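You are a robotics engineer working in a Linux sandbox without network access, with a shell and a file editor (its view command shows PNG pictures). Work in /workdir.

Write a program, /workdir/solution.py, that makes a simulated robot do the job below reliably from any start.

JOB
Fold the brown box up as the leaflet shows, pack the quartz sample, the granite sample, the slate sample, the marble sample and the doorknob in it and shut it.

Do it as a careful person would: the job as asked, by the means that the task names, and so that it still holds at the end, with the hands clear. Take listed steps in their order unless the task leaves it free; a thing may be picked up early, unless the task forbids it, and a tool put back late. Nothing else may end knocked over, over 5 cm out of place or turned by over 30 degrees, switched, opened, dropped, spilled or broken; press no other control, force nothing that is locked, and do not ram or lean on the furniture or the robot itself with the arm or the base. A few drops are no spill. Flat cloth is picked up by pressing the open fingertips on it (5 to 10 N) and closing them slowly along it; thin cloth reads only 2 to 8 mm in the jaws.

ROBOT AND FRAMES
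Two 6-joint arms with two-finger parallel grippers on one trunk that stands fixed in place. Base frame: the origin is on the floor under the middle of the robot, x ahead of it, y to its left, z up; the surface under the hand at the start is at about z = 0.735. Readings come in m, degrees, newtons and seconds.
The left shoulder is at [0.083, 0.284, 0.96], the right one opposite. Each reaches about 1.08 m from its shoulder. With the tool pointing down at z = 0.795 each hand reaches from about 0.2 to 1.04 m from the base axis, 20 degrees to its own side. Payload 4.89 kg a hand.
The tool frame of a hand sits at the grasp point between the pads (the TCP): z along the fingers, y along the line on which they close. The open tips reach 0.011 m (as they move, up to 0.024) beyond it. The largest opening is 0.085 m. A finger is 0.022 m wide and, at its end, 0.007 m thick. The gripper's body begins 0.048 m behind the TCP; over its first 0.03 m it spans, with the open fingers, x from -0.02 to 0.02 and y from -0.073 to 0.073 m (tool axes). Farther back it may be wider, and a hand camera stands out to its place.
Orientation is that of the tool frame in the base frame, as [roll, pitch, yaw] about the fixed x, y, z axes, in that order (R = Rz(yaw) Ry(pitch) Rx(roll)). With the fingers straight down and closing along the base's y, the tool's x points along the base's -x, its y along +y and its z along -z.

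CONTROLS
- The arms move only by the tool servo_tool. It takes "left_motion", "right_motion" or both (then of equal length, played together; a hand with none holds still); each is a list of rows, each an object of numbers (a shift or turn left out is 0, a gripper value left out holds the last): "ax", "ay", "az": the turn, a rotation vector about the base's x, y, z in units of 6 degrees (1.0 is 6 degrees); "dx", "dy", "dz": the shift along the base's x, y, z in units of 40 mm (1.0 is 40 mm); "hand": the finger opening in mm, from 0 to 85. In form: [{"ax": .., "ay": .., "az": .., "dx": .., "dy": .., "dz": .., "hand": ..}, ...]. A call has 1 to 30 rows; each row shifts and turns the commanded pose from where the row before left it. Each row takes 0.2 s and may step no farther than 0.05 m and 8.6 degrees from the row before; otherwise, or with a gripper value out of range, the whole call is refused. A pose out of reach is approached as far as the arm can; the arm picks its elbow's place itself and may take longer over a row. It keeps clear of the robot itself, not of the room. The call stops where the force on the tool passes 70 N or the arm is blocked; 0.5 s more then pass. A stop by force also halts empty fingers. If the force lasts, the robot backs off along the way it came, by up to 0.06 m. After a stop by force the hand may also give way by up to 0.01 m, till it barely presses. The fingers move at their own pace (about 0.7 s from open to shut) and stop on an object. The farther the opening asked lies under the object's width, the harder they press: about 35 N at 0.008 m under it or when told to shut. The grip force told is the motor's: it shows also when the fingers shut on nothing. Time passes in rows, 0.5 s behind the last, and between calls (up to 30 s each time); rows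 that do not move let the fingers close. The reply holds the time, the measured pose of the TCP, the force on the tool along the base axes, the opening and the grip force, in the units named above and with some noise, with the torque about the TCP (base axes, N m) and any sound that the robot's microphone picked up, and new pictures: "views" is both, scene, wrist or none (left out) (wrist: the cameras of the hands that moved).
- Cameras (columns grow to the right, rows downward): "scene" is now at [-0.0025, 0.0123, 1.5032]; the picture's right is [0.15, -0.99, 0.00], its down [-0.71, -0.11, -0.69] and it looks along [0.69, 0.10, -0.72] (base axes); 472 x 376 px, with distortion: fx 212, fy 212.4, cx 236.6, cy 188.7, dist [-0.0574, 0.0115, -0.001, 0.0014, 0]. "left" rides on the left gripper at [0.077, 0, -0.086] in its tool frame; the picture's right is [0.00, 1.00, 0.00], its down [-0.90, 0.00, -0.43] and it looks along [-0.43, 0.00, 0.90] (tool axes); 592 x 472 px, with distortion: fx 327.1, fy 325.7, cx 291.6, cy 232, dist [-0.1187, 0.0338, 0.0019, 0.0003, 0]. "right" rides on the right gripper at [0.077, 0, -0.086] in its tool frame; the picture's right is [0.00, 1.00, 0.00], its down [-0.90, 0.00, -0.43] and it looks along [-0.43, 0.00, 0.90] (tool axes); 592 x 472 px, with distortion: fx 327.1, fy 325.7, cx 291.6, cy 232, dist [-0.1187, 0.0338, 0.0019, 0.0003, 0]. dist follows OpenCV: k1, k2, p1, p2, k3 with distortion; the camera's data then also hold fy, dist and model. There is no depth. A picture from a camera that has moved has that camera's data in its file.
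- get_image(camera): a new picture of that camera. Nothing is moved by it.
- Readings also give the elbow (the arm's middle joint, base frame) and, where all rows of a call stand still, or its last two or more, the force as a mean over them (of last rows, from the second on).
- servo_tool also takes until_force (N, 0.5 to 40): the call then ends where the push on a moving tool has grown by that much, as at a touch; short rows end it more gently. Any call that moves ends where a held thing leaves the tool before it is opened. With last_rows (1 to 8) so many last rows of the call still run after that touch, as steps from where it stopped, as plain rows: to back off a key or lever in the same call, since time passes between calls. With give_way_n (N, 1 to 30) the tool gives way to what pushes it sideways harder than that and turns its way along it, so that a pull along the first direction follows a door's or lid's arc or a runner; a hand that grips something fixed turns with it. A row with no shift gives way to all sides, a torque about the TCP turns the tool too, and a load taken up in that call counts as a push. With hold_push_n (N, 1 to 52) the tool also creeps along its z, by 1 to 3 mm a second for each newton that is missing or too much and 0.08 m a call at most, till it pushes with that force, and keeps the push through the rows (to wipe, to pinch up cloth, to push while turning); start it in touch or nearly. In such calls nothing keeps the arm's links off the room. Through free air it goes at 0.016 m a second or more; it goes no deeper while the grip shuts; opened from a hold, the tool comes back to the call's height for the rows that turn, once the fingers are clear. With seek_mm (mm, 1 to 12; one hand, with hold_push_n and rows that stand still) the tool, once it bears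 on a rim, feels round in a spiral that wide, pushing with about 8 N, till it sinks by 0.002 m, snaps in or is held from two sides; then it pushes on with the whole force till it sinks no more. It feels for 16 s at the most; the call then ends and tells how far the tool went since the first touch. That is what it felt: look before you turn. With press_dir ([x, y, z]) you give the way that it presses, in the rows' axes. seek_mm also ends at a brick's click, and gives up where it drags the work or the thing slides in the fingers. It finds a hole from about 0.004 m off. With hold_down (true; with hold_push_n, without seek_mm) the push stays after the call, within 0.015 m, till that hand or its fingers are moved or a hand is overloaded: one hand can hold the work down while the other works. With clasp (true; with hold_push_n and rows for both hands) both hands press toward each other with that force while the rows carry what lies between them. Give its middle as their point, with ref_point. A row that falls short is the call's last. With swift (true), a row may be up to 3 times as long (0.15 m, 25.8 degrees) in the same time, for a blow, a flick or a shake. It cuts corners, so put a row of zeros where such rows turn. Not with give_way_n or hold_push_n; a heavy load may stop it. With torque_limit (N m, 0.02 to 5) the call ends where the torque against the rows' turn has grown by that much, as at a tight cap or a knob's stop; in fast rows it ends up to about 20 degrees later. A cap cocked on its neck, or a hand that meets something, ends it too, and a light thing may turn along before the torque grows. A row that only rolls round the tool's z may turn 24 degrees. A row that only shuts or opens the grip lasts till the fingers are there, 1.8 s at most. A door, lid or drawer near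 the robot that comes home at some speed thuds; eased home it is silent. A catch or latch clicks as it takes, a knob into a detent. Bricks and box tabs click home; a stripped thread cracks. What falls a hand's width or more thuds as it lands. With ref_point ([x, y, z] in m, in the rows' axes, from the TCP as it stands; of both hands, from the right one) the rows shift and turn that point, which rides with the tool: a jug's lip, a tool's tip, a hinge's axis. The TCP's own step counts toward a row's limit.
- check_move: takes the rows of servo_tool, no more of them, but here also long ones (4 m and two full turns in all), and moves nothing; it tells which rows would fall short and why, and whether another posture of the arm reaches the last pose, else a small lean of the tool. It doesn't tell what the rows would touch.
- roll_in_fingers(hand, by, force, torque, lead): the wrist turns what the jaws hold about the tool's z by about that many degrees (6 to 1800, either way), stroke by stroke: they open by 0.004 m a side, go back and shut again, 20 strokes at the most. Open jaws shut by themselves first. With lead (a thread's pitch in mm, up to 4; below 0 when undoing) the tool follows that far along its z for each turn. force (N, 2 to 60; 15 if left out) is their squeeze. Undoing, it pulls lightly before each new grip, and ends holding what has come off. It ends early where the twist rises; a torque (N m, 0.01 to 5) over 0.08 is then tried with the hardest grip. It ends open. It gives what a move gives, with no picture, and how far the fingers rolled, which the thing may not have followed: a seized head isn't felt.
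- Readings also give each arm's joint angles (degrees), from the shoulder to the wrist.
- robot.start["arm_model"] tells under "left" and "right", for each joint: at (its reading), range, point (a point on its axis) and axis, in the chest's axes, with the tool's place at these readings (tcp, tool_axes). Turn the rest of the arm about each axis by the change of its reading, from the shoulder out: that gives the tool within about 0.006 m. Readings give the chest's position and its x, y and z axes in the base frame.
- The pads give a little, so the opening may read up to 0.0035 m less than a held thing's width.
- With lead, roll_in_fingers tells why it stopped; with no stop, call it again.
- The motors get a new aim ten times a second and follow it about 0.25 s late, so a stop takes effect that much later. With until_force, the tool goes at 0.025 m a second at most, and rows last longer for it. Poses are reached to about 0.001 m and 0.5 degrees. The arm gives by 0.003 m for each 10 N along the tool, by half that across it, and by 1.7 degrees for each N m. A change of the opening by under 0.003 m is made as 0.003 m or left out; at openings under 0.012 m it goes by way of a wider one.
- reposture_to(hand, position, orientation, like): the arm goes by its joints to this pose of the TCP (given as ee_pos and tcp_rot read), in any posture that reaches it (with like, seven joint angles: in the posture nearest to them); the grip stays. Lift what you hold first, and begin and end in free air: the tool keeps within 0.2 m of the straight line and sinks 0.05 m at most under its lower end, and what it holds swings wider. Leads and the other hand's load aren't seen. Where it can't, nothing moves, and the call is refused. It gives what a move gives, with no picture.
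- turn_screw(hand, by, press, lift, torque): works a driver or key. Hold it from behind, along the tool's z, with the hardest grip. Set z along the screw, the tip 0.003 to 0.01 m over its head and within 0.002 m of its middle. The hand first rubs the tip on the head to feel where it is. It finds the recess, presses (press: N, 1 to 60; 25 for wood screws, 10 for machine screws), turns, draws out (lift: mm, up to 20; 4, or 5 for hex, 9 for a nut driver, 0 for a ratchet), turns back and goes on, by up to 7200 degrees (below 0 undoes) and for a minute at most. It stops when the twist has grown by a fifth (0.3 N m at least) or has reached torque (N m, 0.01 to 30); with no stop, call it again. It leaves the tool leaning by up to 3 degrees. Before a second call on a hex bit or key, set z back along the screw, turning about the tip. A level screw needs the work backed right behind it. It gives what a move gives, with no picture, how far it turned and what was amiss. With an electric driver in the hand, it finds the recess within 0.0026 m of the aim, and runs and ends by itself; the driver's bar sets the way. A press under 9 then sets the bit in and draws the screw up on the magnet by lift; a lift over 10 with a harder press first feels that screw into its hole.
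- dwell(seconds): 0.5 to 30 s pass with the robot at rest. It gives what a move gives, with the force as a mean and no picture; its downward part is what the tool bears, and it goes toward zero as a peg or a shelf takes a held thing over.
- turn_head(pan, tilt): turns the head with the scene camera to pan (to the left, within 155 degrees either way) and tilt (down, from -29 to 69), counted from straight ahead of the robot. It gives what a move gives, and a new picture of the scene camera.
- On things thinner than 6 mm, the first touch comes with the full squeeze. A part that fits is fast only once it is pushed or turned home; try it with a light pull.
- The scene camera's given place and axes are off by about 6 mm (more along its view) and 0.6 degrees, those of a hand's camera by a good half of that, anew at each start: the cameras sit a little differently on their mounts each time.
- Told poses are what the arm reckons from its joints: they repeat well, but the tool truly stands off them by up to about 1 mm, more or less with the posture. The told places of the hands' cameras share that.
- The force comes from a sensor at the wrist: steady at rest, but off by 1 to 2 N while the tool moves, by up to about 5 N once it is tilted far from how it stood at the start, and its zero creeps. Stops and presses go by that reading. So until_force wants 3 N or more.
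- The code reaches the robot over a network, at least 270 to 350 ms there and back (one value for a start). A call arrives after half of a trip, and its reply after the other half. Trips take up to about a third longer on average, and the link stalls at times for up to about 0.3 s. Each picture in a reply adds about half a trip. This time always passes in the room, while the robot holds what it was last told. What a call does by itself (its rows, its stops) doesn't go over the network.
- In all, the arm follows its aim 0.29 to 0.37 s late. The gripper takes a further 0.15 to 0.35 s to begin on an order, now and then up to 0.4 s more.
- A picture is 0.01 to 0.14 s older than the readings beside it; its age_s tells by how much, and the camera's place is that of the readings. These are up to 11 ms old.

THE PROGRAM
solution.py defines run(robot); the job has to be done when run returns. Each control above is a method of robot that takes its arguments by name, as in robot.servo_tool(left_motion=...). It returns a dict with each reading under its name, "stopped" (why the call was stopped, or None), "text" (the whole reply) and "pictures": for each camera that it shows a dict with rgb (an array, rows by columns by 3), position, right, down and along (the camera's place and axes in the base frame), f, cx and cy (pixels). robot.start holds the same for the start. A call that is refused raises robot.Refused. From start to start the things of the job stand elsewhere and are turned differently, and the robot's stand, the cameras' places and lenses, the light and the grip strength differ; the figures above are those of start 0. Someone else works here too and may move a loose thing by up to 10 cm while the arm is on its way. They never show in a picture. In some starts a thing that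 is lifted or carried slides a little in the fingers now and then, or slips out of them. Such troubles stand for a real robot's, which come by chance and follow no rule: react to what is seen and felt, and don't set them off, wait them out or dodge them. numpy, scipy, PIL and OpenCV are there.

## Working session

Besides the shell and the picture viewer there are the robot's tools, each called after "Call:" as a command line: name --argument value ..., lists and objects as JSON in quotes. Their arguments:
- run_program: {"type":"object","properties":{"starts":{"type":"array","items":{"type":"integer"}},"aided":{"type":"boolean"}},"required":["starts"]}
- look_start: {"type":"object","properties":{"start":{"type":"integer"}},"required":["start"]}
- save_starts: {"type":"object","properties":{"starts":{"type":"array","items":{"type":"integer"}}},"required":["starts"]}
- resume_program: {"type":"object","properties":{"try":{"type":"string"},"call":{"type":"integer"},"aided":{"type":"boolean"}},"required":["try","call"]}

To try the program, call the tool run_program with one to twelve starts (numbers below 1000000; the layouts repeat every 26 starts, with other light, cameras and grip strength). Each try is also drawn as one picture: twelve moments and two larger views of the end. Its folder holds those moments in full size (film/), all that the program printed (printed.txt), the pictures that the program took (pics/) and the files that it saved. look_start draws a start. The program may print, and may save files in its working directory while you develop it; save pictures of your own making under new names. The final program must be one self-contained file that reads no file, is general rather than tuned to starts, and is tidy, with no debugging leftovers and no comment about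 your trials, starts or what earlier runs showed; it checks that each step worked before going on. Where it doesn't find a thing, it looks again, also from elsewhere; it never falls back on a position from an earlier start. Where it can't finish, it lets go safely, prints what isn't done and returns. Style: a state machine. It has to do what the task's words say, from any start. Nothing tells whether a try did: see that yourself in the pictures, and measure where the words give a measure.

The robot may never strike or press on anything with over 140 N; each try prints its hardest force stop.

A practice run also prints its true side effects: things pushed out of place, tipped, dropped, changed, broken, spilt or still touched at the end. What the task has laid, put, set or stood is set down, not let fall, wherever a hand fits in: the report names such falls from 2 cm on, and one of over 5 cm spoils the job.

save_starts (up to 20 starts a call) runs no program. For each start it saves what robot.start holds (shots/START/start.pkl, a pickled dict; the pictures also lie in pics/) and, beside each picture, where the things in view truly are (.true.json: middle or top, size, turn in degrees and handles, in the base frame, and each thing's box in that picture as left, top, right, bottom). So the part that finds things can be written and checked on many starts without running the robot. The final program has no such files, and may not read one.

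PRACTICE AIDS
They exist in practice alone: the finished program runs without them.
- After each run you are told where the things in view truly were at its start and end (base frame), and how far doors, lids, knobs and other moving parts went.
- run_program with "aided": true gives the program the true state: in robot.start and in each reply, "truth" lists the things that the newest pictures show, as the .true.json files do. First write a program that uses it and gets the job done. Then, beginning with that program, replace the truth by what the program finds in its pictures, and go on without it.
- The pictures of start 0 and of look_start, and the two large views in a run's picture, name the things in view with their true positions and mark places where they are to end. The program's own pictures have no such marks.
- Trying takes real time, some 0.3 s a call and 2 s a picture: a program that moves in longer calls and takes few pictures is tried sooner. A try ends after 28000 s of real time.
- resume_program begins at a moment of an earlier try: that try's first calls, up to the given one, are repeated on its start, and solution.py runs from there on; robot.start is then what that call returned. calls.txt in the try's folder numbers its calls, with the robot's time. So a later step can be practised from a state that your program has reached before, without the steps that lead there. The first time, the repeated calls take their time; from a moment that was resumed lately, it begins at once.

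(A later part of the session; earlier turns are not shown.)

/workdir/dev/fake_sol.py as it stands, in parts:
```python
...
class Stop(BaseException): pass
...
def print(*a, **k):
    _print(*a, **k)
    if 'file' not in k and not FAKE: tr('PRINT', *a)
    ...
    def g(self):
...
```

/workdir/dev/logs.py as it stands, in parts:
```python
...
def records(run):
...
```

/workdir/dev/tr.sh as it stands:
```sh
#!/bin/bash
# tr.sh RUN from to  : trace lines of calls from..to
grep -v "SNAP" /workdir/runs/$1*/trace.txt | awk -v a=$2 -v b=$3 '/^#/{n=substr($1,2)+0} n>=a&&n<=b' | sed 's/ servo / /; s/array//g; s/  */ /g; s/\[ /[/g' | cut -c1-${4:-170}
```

```bash
cd /workdir; cat dev/logs.py | head -20; python3 - <<'E'
import sys,glob,re
sys.path.insert(0,'dev')
from logs import records
for d in sorted(glob.glob('runs/0[345]*/log.pkl')):
    run=d.split('/')[1]
    t=open(d.replace('log.pkl','trace.txt')).read()
    if 'slide_back' not in t: continue
    fl=[int(x) for l in t.split('\n') if l.startswith('#') and ' fold_flap ' in l for x in re.findall(r' fl=(\d+)',l)]
    tk=[int(x) for l in t.split('\n') if l.startswith('#') and ' shut_lid ' in l for x in re.findall(r' fl=(\d+)',l)]
    out=[]
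    try:
        for r in records(run):
            if r['kind']=='track' and r['state'] in('shut_lid','slide_back'):
                T=r['all_truth']; g=lambda k:T['brown box '+k]
                out.append(f"{r['state'][:4]} lid {g('lid')['now']:.1f} z{1000*g('lid')['centre'][2]:.1f} flz{1000*g('lid flap')['centre'][2]:.1f} fl {g('lid flap')['now']:.1f} seen {r['angles']['back wall']+r['angles']['lid']:.1f}")
    except Exception as e: out.append(str(e)[:30])
    print(run[:12], 'flap',max(fl or [0]),fl[-1:], 'tuck',max(tk or [0]), ' | '.join(out))
E
```

```text
import pickle,io,glob,numpy as np,cv2
from PIL import Image
def records(run):
    f=open(glob.glob(f'/workdir/runs/{run}/log.pkl')[0],'rb'); out=[]
    while True:
        try: r=pickle.load(f)
        except Exception: break
        for v in r['views']:
            v['picture']=dict(v['picture'],rgb=np.array(Image.open(io.BytesIO(v['picture']['rgb']))))
        r['run']=run; out.append(r)
    return out
def montage(ims,cols,path='/workdir/dev/t.png',scale=1):
    ims=[cv2.resize(i,None,fx=scale,fy=scale,interpolation=cv2.INTER_AREA if scale<1 else cv2.INTER_CUBIC) if scale!=1 else i for i in ims]
    ims+=[np.zeros_like(ims[0])]*(-len(ims)%cols)
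    Image.fromarray(np.vstack([np.hstack(ims[i:i+cols]) for i in range(0,len(ims),cols)])).save(path)
def label(im,t):
    im=im.copy(); cv2.putText(im,t,(5,20),0,.6,(255,255,0),2); return im
030_start18 flap 124 [65] tuck 106 shut lid 90.7 z784.0 flz763.0 fl 89.6 seen 178.7 | slid lid 90.8 z784.0 flz763.0 fl 89.4 seen 178.8
030_start21 flap 123 [64] tuck 114 shut lid 90.4 z784.0 flz764.0 fl 89.8 seen 178.4 | slid lid 91.1 z784.0 flz764.0 fl 88.9 seen 179.1
030_start3 flap 123 [64] tuck 115 shut lid 93.4 z783.0 flz763.0 fl 86.4 seen 181.4 | slid lid 93.3 z783.0 flz763.0 fl 86.4 seen 181.3
031_start10 flap 0 [] tuck 0 
031_start22 flap 0 [] tuck 0 
031_start24 flap 0 [] tuck 0 
031_start5 flap 0 [] tuck 0 
032_start0 flap 0 [] tuck 0 
032_start12 flap 121 [63] tuck 117 shut lid 93.4 z783.0 flz763.0 fl 86.3 seen 181.0 | slid lid 93.4 z783.0 flz763.0 fl 86.3 seen 180.9
032_start14 flap 0 [] tuck 0 
033_start22 flap 0 [] tuck 0 
033_start24 flap 0 [] tuck 0 
035_start24 flap 0 [] tuck 0 
037_start0 flap 0 [] tuck 0 
037_start14 flap 119 [62] tuck 108 shut lid 90.4 z784.0 flz763.0 fl 89.9 seen 180.6 | slid lid 90.7 z784.0 flz763.0 fl 89.5 seen 180.5
037_start19 flap 122 [64] tuck 107 shut lid 90.8 z783.0 flz763.0 fl 89.4 seen 180.3 | slid lid 91.0 z784.0 flz763.0 fl 89.2 seen 180.2
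037_start21 flap 123 [65] tuck 110 shut lid 90.9 z783.0 flz763.0 fl 89.4 seen 180.1 | slid lid 91.0 z783.0 flz763.0 fl 89.2 seen 180.3
040_start4 flap 120 [63] tuck 107 shut lid 90.5 z783.0 flz763.0 fl 89.8 seen 180.6 | slid lid 90.4 z788.0 flz771.0 fl 88.8 seen 179.1
040_start7 flap 122 [64] tuck 110 shut lid 49.3 z849.0 flz934.0 fl 50.0 seen 96.9 | shut lid 49.4 z849.0 flz930.0 fl 64.0 seen 100.5 | shut lid 49.6 z849.0 flz929.0 fl 63.9 seen 110.8 | shut lid 49.0 z849.0 flz930.0 fl 63.8 seen 118.9 | shut lid 49.3 z849.0 flz930.0 fl 63.9 seen 119.0
041_start11 flap 121 [63] tuck 113 shut lid 91.3 z784.0 flz763.0 fl 88.8 seen 180.6 | slid lid 91.3 z784.0 flz763.0 fl 88.8 seen 180.5
041_start13 flap 124 [65] tuck 112 shut lid 91.5 z783.0 flz762.0 fl 88.6 seen 180.7 | slid lid 91.3 z786.0 flz769.0 fl 88.1 seen 178.9
041_start2 flap 122 [64] tuck 106 shut lid 91.2 z783.0 flz762.0 fl 89.1 seen 180.8 | slid lid 91.4 z783.0 flz762.0 fl 88.8 seen 180.8
041_start7 flap 121 [63] tuck 106 shut lid 93.4 z783.0 flz763.0 fl 86.3 seen 181.3 | slid lid 93.4 z783.0 flz763.0 fl 86.3 seen 181.3
041_start8 flap 125 [65] tuck 0 
041_start9 flap 125 [66] tuck 108 shut lid 93.4 z783.0 flz763.0 fl 86.3 seen 180.9 | slid lid 93.4 z783.0 flz763.0 fl 86.3 seen 180.9
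042_start0 flap 121 [63] tuck 0 
042_start1 flap 122 [63] tuck 112 shut lid 92.4 z783.0 flz762.0 fl 87.6 seen 180.9 | slid lid 92.4 z783.0 flz762.0 fl 87.5 seen 180.9
042_start15 flap 121 [63] tuck 107 shut lid 92.6 z783.0 flz763.0 fl 87.3 seen 181.3 | slid lid 92.6 z783.0 flz763.0 fl 87.3 seen 181.2
042_start16 flap 121 [63] tuck 112 shut lid 93.2 z784.0 flz763.0 fl 86.4 seen 181.1 | slid lid 93.2 z784.0 flz763.0 fl 86.4 seen 181.0
042_start18 flap 117 [61] tuck 104 shut lid 92.3 z784.0 flz764.0 fl 87.6 seen 180.5 | slid lid 92.3 z784.0 flz764.0 fl 87.5 seen 180.4
042_start3 flap 125 [65] tuck 110 shut lid 93.1 z784.0 flz763.0 fl 86.6 seen 180.5 | slid lid 93.1 z784.0 flz763.0 fl 86.6 seen 180.5
046_start10 flap 0 [] tuck 0 
046_start22 flap 0 [] tuck 0 
046_start24 flap 0 [] tuck 0 
047_start20 flap 125 [65] tuck 111 shut lid 93.4 z783.0 flz763.0 fl 86.3 seen 180.6 | slid lid 93.4 z783.0 flz763.0 fl 86.3 seen 180.7
047_start23 flap 122 [64] tuck 106 shut lid 91.4 z783.0 flz762.0 fl 88.7 seen 180.5 | slid lid 91.5 z783.0 flz762.0 fl 88.7 seen 180.5
047_start25 flap 124 [64] tuck 111 shut lid 92.2 z785.0 flz766.0 fl 87.3 seen 180.1 | slid lid 92.2 z785.0 flz766.0 fl 87.3 seen 180.0
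053_start128 flap 0 [] tuck 0 
053_start31 flap 124 [65] tuck 108 shut lid 92.2 z783.0 flz762.0 fl 87.8 seen 180.7 | slid lid 92.3 z783.0 flz762.0 fl 87.6 seen 180.8
053_start32 flap 123 [64] tuck 105 shut lid 91.0 z783.0 flz762.0 fl 89.2 seen 180.8 | slid lid 91.2 z783.0 flz762.0 fl 89.1 seen 180.7
053_start43 flap 122 [64] tuck 112 shut lid 92.4 z783.0 flz762.0 fl 87.5 seen 181.4 | slid lid 92.5 z783.0 flz762.0 fl 87.4 seen 181.3
```

```bash
cd /workdir; for r in 040_start4 041_start13 041_start2; do echo $r; grep -v SNAP runs/$r/trace.txt | grep -E "shut_lid|slide_back|picture|EYES" | sed 's/ servo / /; s/array//g; s/  */ /g; s/\[ /[/g' | cut -c1-230 | tail -16; done
```

```text
040_start4
#268 t721 shut_lid R[0.5 -117.1 97.9] f[-0.4 1.5 0.3] w0.0 | fs=89 nbe=90 fbe=90 nw=98 fw=96 fl=96 T=78 B=90 lid=79 b[0.6 1.1] 0.6
#269 t723 shut_lid L[0.3 52.2 35.8] f[-0.4 1.5 1.2] w70.8 | ns=89 fs=89 nbe=90 fbe=90 nw=98 fw=96 T=78 B=90 lid=89 b[0.5 1.1] 0.6
#270 t726 shut_lid L[-0.2 85.8 108.4] f[-0.9 0.7 -0.9] w70.3 | nfe=90 nbe=90 fbe=90 fl=91 F=90 T=78 I=100 B=90 lid=89 b[0.6 1.1] 0.6
#271 t727 shut_lid R[-0. -54.9 62.2] f[-0.5 1.2 1. ] w0.0 | nfe=90 ffe=90 nw=98 fl=91 F=90 T=78 I=100 B=90 lid=89 b[0.6 1.1] 0.6
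#272 t730 shut_lid R[-0.1 -55.2 49.8] f[-0.7 1.3 2.1] w0.0 | nfe=90 ffe=90 nw=98 fl=90 F=90 T=78 I=100 B=90 lid=90 b[0.6 1.1] 0.6
#273 t732 shut_lid R[-0.2 -55.4 99.9] f[-1. 1.3 -0.1] w0.0 | nfe=90 nbe=90 fbe=90 fl=90 F=90 T=78 I=100 B=90 lid=90 b[0.6 1.1] 0.6
#274 t734 shut_lid L[-0.7 261.2 170. ] f[-0.7 0.8 -0.5] w70.3 | nfe=90 ffe=90 nw=98 fw=96 fl=90 F=90 T=78 I=100 lid=90 b[0.9 1.3] 0.3
#275 t736 shut_lid R[14.5 -30.6 184.9] f[-0.3 1.1 0.4] w0.0 | fs=89 nfe=90 ffe=90 fw=96 fl=90 F=90 T=78 I=100 lid=90 b[0.7 1.2] 0.4
#276 picture x1 right | fs=89 nfe=90 ffe=90 fw=96 fl=90 F=90 T=78 I=100 lid=90
 EYES track True f0.30 [603.9 33.1 -1.4] err[-0.9 -0.6 -0.1] lid 93/90 cpu 2.5
#277 t741 slide_back R[-108.7 -0.1 15.2] f[-0.4 0.8 1.9] w85.2 | ns=89 nfe=90 nbe=90 nw=98 fl=90 F=90 I=100 B=90 lid=90 b[0.7 0.5] 0.4
#278 t744 slide_back R[-50.4 -0.5 15.8] f[-2.5 0.8 1.7] w85.2 | ns=89 nfe=90 nbe=89 nw=98 fl=89 F=90 T=78 I=100 lid=90 b[38.4 -0.4] -0.2
#279 t746 slide_back R[-69.6 -0.7 85.9] f[0.5 0.6 0.9] w85.2 | ns=89 nfe=90 nbe=89 nw=98 fl=89 F=90 T=78 I=100 lid=90 b[38.4 -0.4] -0.2
#280 t748 slide_back R[14.3 -30.8 184.7] f[-0.4 0.7 0.3] w0.0 | fs=89 ffe=90 nw=98 fw=96 fl=89 F=90 T=78 I=100 lid=90 b[-1. -1.3] -0.1
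#281 picture x1 right | fs=89 ffe=90 nw=98 fw=96 fl=89 F=90 T=78 I=100 lid=90
 EYES track True f0.31 [641.4 32.2 -1.9] err[-0.8 0.4 -0.5] lid 91/90 cpu 2.5
041_start13
#304 t714 shut_lid R[-0.1 -116.3 98.2] f[-1.1 -0.2 -1. ] w0.0 | fs=89 nbe=90 fbe=90 nw=98 fw=96 fl=93 T=83 B=89 lid=85 b[0.3 1. ] 1.1
#305 t716 shut_lid L[-0.1 52. 36.4] f[-0.4 0.7 2.2] w69.6 | ns=89 fs=89 nbe=91 fbe=90 nw=98 fw=96 T=83 B=90 lid=89 b[0.2 1.1] 0.9
#306 t719 shut_lid L[0.3 85.1 108.8] f[-0.5 -0.6 -0.2] w69.6 | nfe=90 nbe=90 fbe=90 fl=90 F=89 T=83 I=96 B=89 lid=90 b[0.2 1.1] 0.9
#307 t720 shut_lid R[-0.1 -54.4 61.9] f[-0.9 -0.6 0.1] w0.0 | nfe=90 ffe=90 nw=98 fl=90 F=89 T=83 I=96 B=89 lid=90 b[0.2 1.1] 0.9
#308 t723 shut_lid R[0.3 -54.8 50.5] f[-0.6 -0.5 0.8] w0.0 | nfe=90 ffe=90 nw=98 fl=89 F=89 T=83 I=96 B=89 lid=92 b[0.2 1.1] 0.9
#309 t725 shut_lid R[-0.1 -54.7 100. ] f[-0.5 -0.5 -0.6] w0.0 | nfe=90 ffe=90 fbe=90 fl=89 F=89 T=83 I=96 B=89 lid=92 b[0.2 1.1] 0.9
#310 t727 shut_lid L[0.1 260.4 171.2] f[0.2 0.1 -0.5] w69.6 | nfe=90 ffe=90 nw=98 fw=96 fl=89 F=89 T=83 I=96 lid=92 b[0.5 1.1] 0.5
#311 t728 shut_lid R[15. -29.5 184.8] f[-1. -0.4 -0.7] w0.0 | fs=89 nfe=90 ffe=90 fw=96 fl=89 F=89 T=83 I=96 lid=92 b[0.2 1.2] 0.9
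#312 picture x1 right | fs=89 nfe=90 ffe=90 fw=96 fl=89 F=89 T=83 I=96 lid=92
 EYES track True f0.32 [702.2 31.6 -0.8] err[-0.4 -0.8 -0.4] lid 93/92 cpu 3.9
#313 t736 slide_back R[-108.4 0.5 15.5] f[-0.7 0.4 -0.6] w85.2 | ns=89 nfe=90 nbe=90 nw=98 fl=89 F=89 I=96 B=89 lid=92 b[0.4 0.8] 0.4
#314 t738 slide_back R[-48.4 0.4 15.9] f[-3.1 0.9 -0.3] w85.2 | ns=89 nfe=90 nbe=89 nw=98 fl=88 F=89 T=83 I=96 lid=91 b[40. 0.7] -0.1
#315 t740 slide_back R[-68.4 0.4 86.2] f[-0.7 0.5 -1.2] w85.2 | ns=89 nfe=90 nbe=89 nw=98 fl=88 F=89 T=83 I=96 lid=91 b[40. 0.7] -0.1
#316 t742 slide_back R[14.9 -29.9 184.9] f[-1.2 -0. -0.7] w0.0 | fs=89 ffe=90 nw=98 fw=96 fl=88 F=89 T=83 I=96 lid=91 b[-0.9 0.2] 0.0
#317 picture x1 right | fs=89 ffe=90 nw=98 fw=96 fl=88 F=89 T=83 I=96 lid=91
 EYES track True f0.32 [741.6 31.7 -1.1] err[-0.6 -0.2 -0.3] lid 91/91 cpu 3.6
041_start2
#292 t726 shut_lid L[-0.1 51.6 36.9] f[-0. 2.2 5.2] w70.9 | ns=89 fs=89 nbe=90 fbe=90 nw=98 fw=97 T=83 B=90 lid=88 b[1.3 0.4] 0.1 stopped in row 3 (left hand): LEFT
#293 t727 shut_lid L[-0.3 51.6 35.9] f[-0.3 1.2 4.2] w69.9 | ns=89 fs=89 nbe=90 fbe=90 nw=98 fw=97 T=83 B=90 lid=89 b[1.3 0.4] 0.1
#294 t730 shut_lid L[-0.6 84.7 108.2] f[-0.1 -0.2 2.5] w69.9 | nfe=90 nbe=90 fbe=90 fl=91 F=89 T=83 I=96 B=90 lid=89 b[1.5 0.4] -0.0
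#295 t732 shut_lid R[-0.1 -57.1 61. ] f[-0.6 -0.2 0.8] w0.0 | nfe=90 ffe=90 nw=98 fl=91 F=89 T=83 I=96 B=90 lid=89 b[1.5 0.4] -0.0
#296 t735 shut_lid R[-0.2 -57.1 49. ] f[-0.5 0.5 1.8] w0.0 | nfe=90 ffe=90 nw=98 fl=89 F=89 T=83 I=96 B=90 lid=91 b[1.5 0.4] -0.0
#297 t737 shut_lid R[-0.7 -57.2 99. ] f[-0.6 -0.1 0.2] w0.0 | nfe=90 ffe=90 nbe=90 fl=89 F=89 T=83 I=96 B=90 lid=91 b[1.5 0.4] -0.0
#298 t739 shut_lid L[-0.5 260.4 170.2] f[-0. 0.2 1.6] w69.9 | nfe=90 ffe=90 nw=98 fw=97 fl=89 F=89 T=83 I=96 lid=91 b[1.5 0.3] -0.1
#299 t741 shut_lid R[14.4 -32.2 183.7] f[-0.1 -0.2 -0.7] w0.0 | fs=89 nfe=90 ffe=90 fw=97 fl=89 F=89 T=83 I=96 lid=91 b[1.2 0.4] 0.3
#301 picture x2 right | fs=89 nfe=90 ffe=90 fw=97 fl=89 F=89 T=83 I=96 lid=91
 EYES track True f0.31 [647.1 135.4 -0.5] err[-0.6 -0. -0.1] lid 93/91 cpu 3.8
#302 t748 slide_back R[-109.3 -0.3 16.4] f[-0.3 0.8 -0.4] w85.1 | ns=89 nfe=90 nbe=90 nw=98 fl=89 F=89 T=83 I=96 lid=91 b[0.7 -0.1] -0.0
#303 t751 slide_back R[-47.4 -0.2 15.9] f[-2.7 -0. -0.9] w85.1 | ns=89 nfe=90 nbe=90 nw=98 fl=89 F=89 I=96 B=90 lid=91 b[41.1 -0.7] -0.1
#304 t753 slide_back R[-67.3 -0.2 85.7] f[-0.2 0.1 -1.9] w85.1 | ns=89 nfe=90 nbe=90 nw=98 fl=89 T=83 I=96 B=90 lid=91 b[41.2 -0.8] -0.1
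#305 t755 slide_back R[14.7 -30.4 184.9] f[-0. 0.8 -0.2] w0.0 | fs=89 nfe=90 ffe=90 fw=97 fl=89 F=89 T=83 I=96 lid=91 b[-0.6 -1.1] -0.4
#306 picture x1 right | fs=89 nfe=90 ffe=90 fw=97 fl=89 F=89 T=83 I=96 lid=91
 EYES track True f0.29 [687.2 134.5 -0.5] err[-1.1 0.3 0.4] lid 93/91 cpu 3.8
```

```bash
cd /workdir; cat dev/x1.py | head -60; dev/tr.sh 045_start50 1 60 170; 
```

```text
def tee():
    return [(1000 * np.array(v['centre'])).round() for k, v in D.new.items() if 'shirt' in k]
PLAN = {0.2259: ((92, 250, 56), (-100, 105), 33), 0.2992: ((92, 250, 56), (-35, 0), 66), 0.2867: ((122, 240, 75), (-35, 0), 62),
        0.3205: ((94, 210, 56), (-45, -10), 64), 0.3288: ((122, 200, 75), (-100, 105), 30), 0.2321: ((122, 218, 75), (-100, 105), 32)}
def free_blank(self):
    D.state='free_blank'; hands=self.hands
    (pu,pv,w),hold,way=PLAN[round(hands.robot.start['left_ee_pos'][1],4)]
    tr('PLAN',pu,pv,w,hold,way)
    def snap(p=None,h='left'):
        v=self.view(h,p); rec('pic',[v],frame=tuple(hands.frame)); tr('TEE', tee())
    look=Pose(vec(110,170,150),leaning(yaw=-90),85)
    snap(look)
    yaw=hands.frame.yaw
    h=Pose(vec(*hold,9),leaning(back=32,yaw=42-yaw))
    p=Pose(vec(pu,pv,90),leaning(back=15,yaw=-yaw-10),w)
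    with self.attempt():
        hands.go('left',p)
        hands.go('right',at_height(h,95),h); hands.hold_down('right',52); self.holder='right'
        hands.go('left', at_height(p, 3), touch=5)
        hands.hold_down('left',8)
        hands.call('servo_tool',left_motion=[{'hand':float(x)} for x in list(range(w-6,12,-6))+[0,0,0,0]],hold_push_n=8,press_dir=[0,0,-1])
        hands.told_opening['left']=0; hands.bear('left')
        p=shifted(hands.pose('left'),z=3); peak=0; low=0
        for k in range(1,17):
            ok=hands.go('left',shifted(p,u=9*k*cos(way),v=9*k*sin(way),z=min(k*1.5,8)),step=3,rest=2,carrying=True)
            f=np.linalg.norm(hands.force('left')[:2]); peak=max(peak,f); tr('   R',hands.pose('right').tip.round(1),hands.force('right').round(1))
            if k%3==0: snap()
            low+=f<3.5 and (peak>6 or k>5)
            if not ok or f>50 or low>=2: break
        hands.go('left',shifted(p,u=max(9*k*cos(way),45),v=3*k*sin(way),z=15),step=10,rest=2)
        hands.grip('left',50)
        hands.rise('left',110)
    snap(look)
    for k in range(2):
        with self.attempt():
            self.let_go(); v=self.view('left',OVER_BLANK)
            if self.eyes.find_blank(v): hands.frame=self.eyes.frame
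            self.drag_box(-105, Frame(*hands.frame.to_base(-35 * X)[:2], hands.frame.yaw))
        snap(look)
    raise Stop
Job.free_blank=free_blank
#2 picture x2 left | 
 EYES calibrate True f0.35 [696. 199.3 -30.9] err[-1.7 -5.4 -0.2] cpu 0.7
 EYES find_blank True f0.35 [696. 199.3 -30.9] err[-1.7 -5.4 -0.2] cpu 1.3
 EYES find_edge True 548.7724519721128 cpu 0.0
#3 t5 survey R[133.9 -257.3 249.9] f[0.9 0.2 0.4] w85.3 | b[-1.4 5.7] 0.2
#6 picture x3 right | 
 EYES things :[797.4 -111.2 -1.7] s1 z8 f0.38 doo[-4.6 2.8]; :[645. -166.8 8.6] s0 z8 f0.35 qua[-2. 4.2]; :[719.4 -88.8 8.3] s0 z8 f0.30 mar[-2.6 2.2]; :[729.1 -154.4 8.7
#7 t10 place_blank R[114.1 -361.4 199.7] f[0.8 0.5 0.8] w85.3 | b[-1.4 5.7] 0.2
#8 t12 place_blank L[17.7 59.2 249.7] f[-0.3 -0.5 0.2] w0.0 | b[-1.2 5.6] 0.3
#10 picture x2 left | 
 EYES calibrate True f0.35 [693.5 200.5 -30.8] err[-4.3 -4.2 -0.2] cpu 0.5
 EYES find_blank True f0.35 [693.5 200.5 -30.8] err[-4.3 -4.2 -0.2] cpu 1.0
 EYES find_edge True 546.7724519721128 cpu 0.0
 EYES cloth_on_blank [126. 234.] [] cpu 0.0
PLAN 92 250 56 (-35, 0) 66
#11 t18 free_blank L[109.4 169.4 150.4] f[-0.7 -0.9 -0.1] w85.3 | b[1.7 5.8] 0.3
#14 picture x3 left | 
TEE [([966., 304., 769.])]
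#15 t24 free_blank L[93. 249.7 90.3] f[0.1 -0.2 0.5] w56.4 | b[1.6 5.8] 0.3
#16 t27 free_blank R[-34.6 0.2 8.5] f[1.7 0.9 1. ] w0.0 | b[1.5 5.8] 0.2
#17 t29 free_blank R[-34.5 0.5 7.7] f[-2.4 -11.3 49.8] w0.0 | b[1.3 6. ] 0.1
#18 t34 free_blank L[92.6 248.7 8.3] f[-0.8 -0.2 2.3] w56.4 | b[1.6 6.2] 0.2 stopped in row 2 (left hand): the force on the tool changed by as much as was asked; the comm
#19 t36 free_blank L[92.3 248.7 7.5] f[-1.3 -0.5 7.4] w57.3 | b[1.6 6.2] 0.2
#20 t45 free_blank L[94.2 248.4 7.4] f[1.7 -1.2 8. ] w7.1 | b[1.6 6.8] 0.3
#21 t48 free_blank L[97.1 257.1 10.9] f[-0.9 -1.7 0.4] w5.9 | b[1.8 6.9] 0.4
 R [-34.5 1.6 7.6] [-2.1 -9.2 51.3]
#22 t50 free_blank L[100.3 265.3 12.9] f[-1.3 -1.5 0. ] w5.9 | b[1.8 6.9] 0.4
 R [-34.4 1.7 7.6] [-1.9 -8.8 51.1]
#23 t52 free_blank L[103.4 272.7 14.5] f[-3.2 -3.3 -0.1] w5.9 | b[1.8 7.1] 0.2
 R [-34.3 1.8 7.6] [-1.6 -8.3 51.1]
#26 picture x3 left | 
TEE [([969., 316., 766.])]
#27 t56 free_blank L[107.3 280.4 15.5] f[-2.2 -3.6 0.5] w5.6 | b[1.8 7.4] 0.1
 R [-34.2 2.1 7.6] [-1.4 -7.6 50.7]
#28 t59 free_blank L[111.4 290.4 16.1] f[-0.6 -0.9 0. ] w1.9 | b[1.8 7.4] 0.1
 R [-34. 2.1 7.7] [-1.4 -7.5 51.2]
#29 t61 free_blank L[115.3 298.4 16.9] f[-1.2 -1.1 -0.2] w1.9 | b[2. 7.6] 0.2
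 R [-34. 2.3 7.7] [-1.3 -6.8 50.5]
#32 picture x3 left | 
TEE [([969., 316., 765.])]
#33 t66 free_blank L[117.8 305.8 16.3] f[-3.6 -5.1 -0.3] w1.9 | b[2.3 7.7] 0.0
 R [-33.8 2.4 7.7] [-0.9 -6.3 50.6]
#34 t68 free_blank L[120.6 311.6 15.1] f[-7.3 -9.4 -0.7] w1.9 | b[2.5 7.8] 0.1
 R [-33.7 2.7 7.7] [-0.3 -5.3 50. ]
#35 t70 free_blank L[124.3 318.8 14.5] f[-8.8 -12.7 -0.5] w1.9 | b[3.2 8.3] -0.6
 R [-33.1 3.8 7.9] [1.6 -0.8 50.2]
#38 picture x3 left | 
TEE [([971., 316., 765.])]
#39 t73 free_blank L[128. 326.8 14.7] f[-10. -13.4 -0.2] w1.9 | b[3.5 8.7] -0.8
 R [-32.7 4.2 7.9] [2.1 -0. 49.6]
#40 t75 free_blank L[132.4 336.6 15.2] f[-6.7 -10. -0.3] w1.9 | b[4.2 8.8] -1.1
 R [-32.3 4.3 7.7] [2.6 0.6 49.6]
#41 t78 free_blank L[136. 344. 15.] f[-6.5 -10. 0.2] w1.9 | b[4.1 9. ] -1.2
 R [-32.3 4.4 7.7] [2.9 0.7 49.7]
#44 picture x3 left | 
TEE [([973., 318., 765.])]
#45 t82 free_blank L[138.9 350.3 14.1] f[-9.9 -15.1 -0.9] w1.9 | b[4.4 8.9] -1.4
 R [-32.2 4.6 7.7] [3.7 0.8 49.3]
#46 t84 free_blank L[144.8 364.6 17.1] f[-1.1 -0.2 0.5] w1.5 | b[4.5 9. ] -1.3
 R [-32.1 4.6 7.7] [3.4 0.4 50.1]
#47 t86 free_blank L[144.9 288. 23.8] f[-0.9 0.5 0.4] w1.5 | b[4.4 8.9] -1.4
#48 t89 free_blank L[143.9 288.1 27.2] f[-0.6 0.4 0.3] w49.9 | b[4.4 8.9] -1.4
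#49 t90 free_blank L[143.8 289. 108. ] f[-1.2 -0.1 0.7] w49.9 | b[4.5 9. ] -1.4
#50 t94 free_blank L[110.2 171.3 149.8] f[-0.3 -0.7 0.2] w85.3 | b[4.4 9.1] -1.3
#53 picture x3 left | 
TEE [([972., 311., 764.])]
#54 t98 free_blank R[-32.2 4.9 66.1] f[0.6 1.1 0.5] w0.0 | b[3.4 7.4] -1.3
#55 t102 free_blank L[17.3 61.4 250.1] f[-1. -0.9 0.3] w0.0 | b[3.4 7.3] -1.4
#58 picture x3 left | 
 EYES calibrate True f0.33 [696.7 201.6 -32.3] err[-3.5 -3.4 -0.1] cpu 0.6
 EYES find_blank True f0.33 [696.7 201.6 -32.3] err[-3.5 -3.4 -0.1] cpu 1.2
#59 t109 free_blank L[9.8 207.1 6.8] f[0.3 -1.2 1.2] w0.0 R[9.7 -105.2 7.2] f[0.5 -0. 2.7] w0.0 | b[1.2 4.8] 0.3
#60 t112 free_blank L[-30.2 207.4 3.6] f[3.5 0.2 9.5] w0.0 R[-30.6 -104.9 6.1] f[3.9 -0.8 9.4] w0.0 | b[-33.5 5.5] 0.2
```

```bash
cd /workdir; dev/tr.sh 056_start128 9 50 200
```

```text
#9 t22 free_blank L[108.2 240.3 8.9] f[1.9 0.4 2.9] w62.4 | b[-3. 4.7] -0.2 stopped in row 1 (left hand): the force on the tool changed by as much as was asked; the commanded pose now lies on the row'
#10 t24 free_blank L[108.6 240.2 8.2] f[1.6 -0.5 8. ] w62.8 | b[-3. 4.7] -0.2
#11 t30 free_blank L[110.6 242.6 9.7] f[4. 5.7 8.1] w7.1g | b[-2.8 4.9] -0.1
#12 t31 free_blank L[103.6 223.6 11.4] f[5.4 5.2 1.6] w6.7g | b[-2.8 5. ] -0.1
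#13 t33 free_blank L[97.4 206.4 13. ] f[9.6 9.5 1.5] w6.7g | b[-2.8 5. ] -0.1
#14 t35 free_blank L[94.3 199. 13.5] f[10.8 13.3 0.9] w6.7g | b[-2.9 5.1] 0.1
#15 t36 free_blank L[91.1 192.1 15.2] f[12.7 19.4 1.9] w7.1g | fw=3 lid=4 b[-2.9 5.1] 0.1
#16 t38 free_blank L[88.7 186.6 18.5] f[15.7 26.4 4.5] w7.1g | fw=5 lid=7 b[-2.9 4.9] 0.0
#17 t39 free_blank L[87.3 190.3 16.3] f[14.1 13.1 2.2] w6.7g | fw=5 lid=4 b[-3.1 4.7] -0.2
#18 t41 free_blank L[85.7 196. 14.3] f[10. 4.6 0.8] w6.3g | fw=5 b[-3. 5.] 0.2
#19 t42 free_blank L[84.1 204.6 14.2] f[7.2 0.2 1.7] w6.3g | fw=4 b[-3.2 5.5] 0.3
#20 t44 free_blank L[82.9 223. 14.9] f[5.5 -2.6 1.1] w6.3g | fw=4 b[-4.4 6.6] 1.2
#21 t46 free_blank L[80.2 242.7 14.7] f[4.1 -3.6 0.7] w6.3g | b[-5.5 7.7] 2.4
#22 t48 free_blank L[78.8 261.5 14.7] f[4.4 -5.5 1.3] w6.3g | b[-5.8 7.9] 2.6
#23 t49 free_blank L[76.1 278.3 13.9] f[3. -11.1 1.6] w6.7g | b[-6.6 9.2] 3.3
#24 t51 free_blank L[75.3 287.8 13.8] f[1. -15.3 0.6] w6.7g | b[-7. 10.3] 3.8
#25 t52 free_blank L[74.4 296.6 13.6] f[-0.1 -17.2 0.2] w7.1g | b[-7. 10.5] 4.0
#26 t54 free_blank L[73.1 306.1 13.8] f[-1.9 -17.7 0.7] w7.1g | b[-6.5 10.9] 4.2
#27 t55 free_blank L[73. 308.2 13.4] f[-1.6 -18.8 0.8] w7.1g | b[-6.6 11. ] 4.2
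#28 t57 free_blank L[72.2 304.1 14.1] f[-0.3 -7.1 0.2] w6.7g | b[-6.6 11.2] 4.3
#29 t59 free_blank L[72.8 287.4 15.3] f[1.5 1.2 1.1] w6.3g | b[-6.6 11. ] 4.2
#30 t60 free_blank L[72.3 268.6 15.6] f[2.6 4.7 1.3] w6.3g | b[-6.5 10.9] 4.2
#31 t62 free_blank L[72. 252.2 16.3] f[1.9 11.7 0.9] w6.7g | b[-6.2 11. ] 4.1
#32 t64 free_blank L[72.3 245. 17.2] f[4.4 17.1 1.4] w6.7g | b[-5.8 10. ] 3.4
#33 t65 free_blank L[72.6 236.5 17.3] f[4.9 21.4 1.3] w6.7g | b[-4.6 8.5] 2.4
#34 t67 free_blank L[73.7 228.3 19. ] f[6.9 26.9 3.3] w6.7g | b[-3.1 5.9] 0.8
#35 t68 free_blank L[73.5 232.6 17.1] f[5.6 12.4 1.7] w6.1g | b[-3.3 6. ] 1.2
#36 t70 free_blank L[73.5 238.6 16.8] f[2.8 3.3 1.6] w6.1g | b[-3.3 6. ] 1.2
#37 t72 free_blank L[74. 257.5 15.7] f[2. -0.3 1.2] w6.1g | b[-3.3 6.1] 1.1
#38 t73 free_blank L[75.5 276.6 15.9] f[1.9 -1.5 1.8] w6.1g | b[-3.3 6.1] 1.1
#39 t75 free_blank L[75.3 295.9 15.5] f[1.7 -5.1 1.2] w6.1g | b[-3.5 6.4] 1.1
#40 t77 free_blank L[76.6 310.4 14.9] f[-1.1 -16.2 2. ] w7.1g | b[-3.2 7.8] 1.5
#41 t78 free_blank L[76.4 320.5 14.1] f[-3.4 -17.4 1.1] w6.3g | b[-3.5 8.2] 1.6
#42 t80 free_blank L[76.1 329.2 13.1] f[1.5 -0.2 0.8] w5.7g | b[2.3 28.3] 2.4 stops so far: 1, the hardest at 80 N stopped in row 3 (right hand): the force on the tool passed its limit at 80 N (the re
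PRINT Trouble while trying to free_blank: stopped in row 3 (right hand): the force on the tool passed its limit at 80 N (the readings are from after the stop); the commanded pose is now the measured o
#43 t81 free_blank L[76.8 328.8 11. ] f[1.3 -0.2 2.8] w5.7g | b[2.3 28.3] 2.4 stops so far: 1, the hardest at 80 N stopped in row 4 (left hand): the force on the tool changed by as much as was asked; 
#44 t83 free_blank L[77.2 328.5 10.7] f[1.8 1.2 1.8] w15.5 | b[2.1 28.4] 2.4 stops so far: 1, the hardest at 80 N
#45 t86 free_blank L[77.3 328.2 109.7] f[2.2 -0.1 -0.2] w15.5 | b[2.3 28.8] 2.5 stops so far: 1, the hardest at 80 N
#46 t88 free_blank L[17.6 59.3 249.6] f[0.1 -0. -0.1] w84.8 | b[2.3 28.8] 2.4 stops so far: 1, the hardest at 80 N
#48 picture x2 left | 
 EYES calibrate True f- [715.6 215.4 -27.9] err[1. -7.6 0.2] cpu 1.0
 EYES find_blank True f- [715.6 215.4 -27.9] err[1. -7.6 0.2] cpu 1.7
 EYES cloth_on_blank ['1 d38 [77.4 225.6] [113.4 275. ]', '-1 d2 [112. 134.] [148. 159.]'] [] cpu 0.0
#49 t93 free_blank R[-31.6 -37.4 112.8] f[-0.8 0.9 0.5] w0.0 | b[-4.4 6.3] -0.2 stops so far: 1, the hardest at 80 N
#50 t96 free_blank L[9.5 204.1 7.4] f[2.1 -0. -0.2] w0.0 R[10.1 -104.3 7.2] f[-1.4 0.7 2.9] w0.0 | b[-4.4 6.2] -0.2 stops so far: 1, the hardest at 80 N
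```

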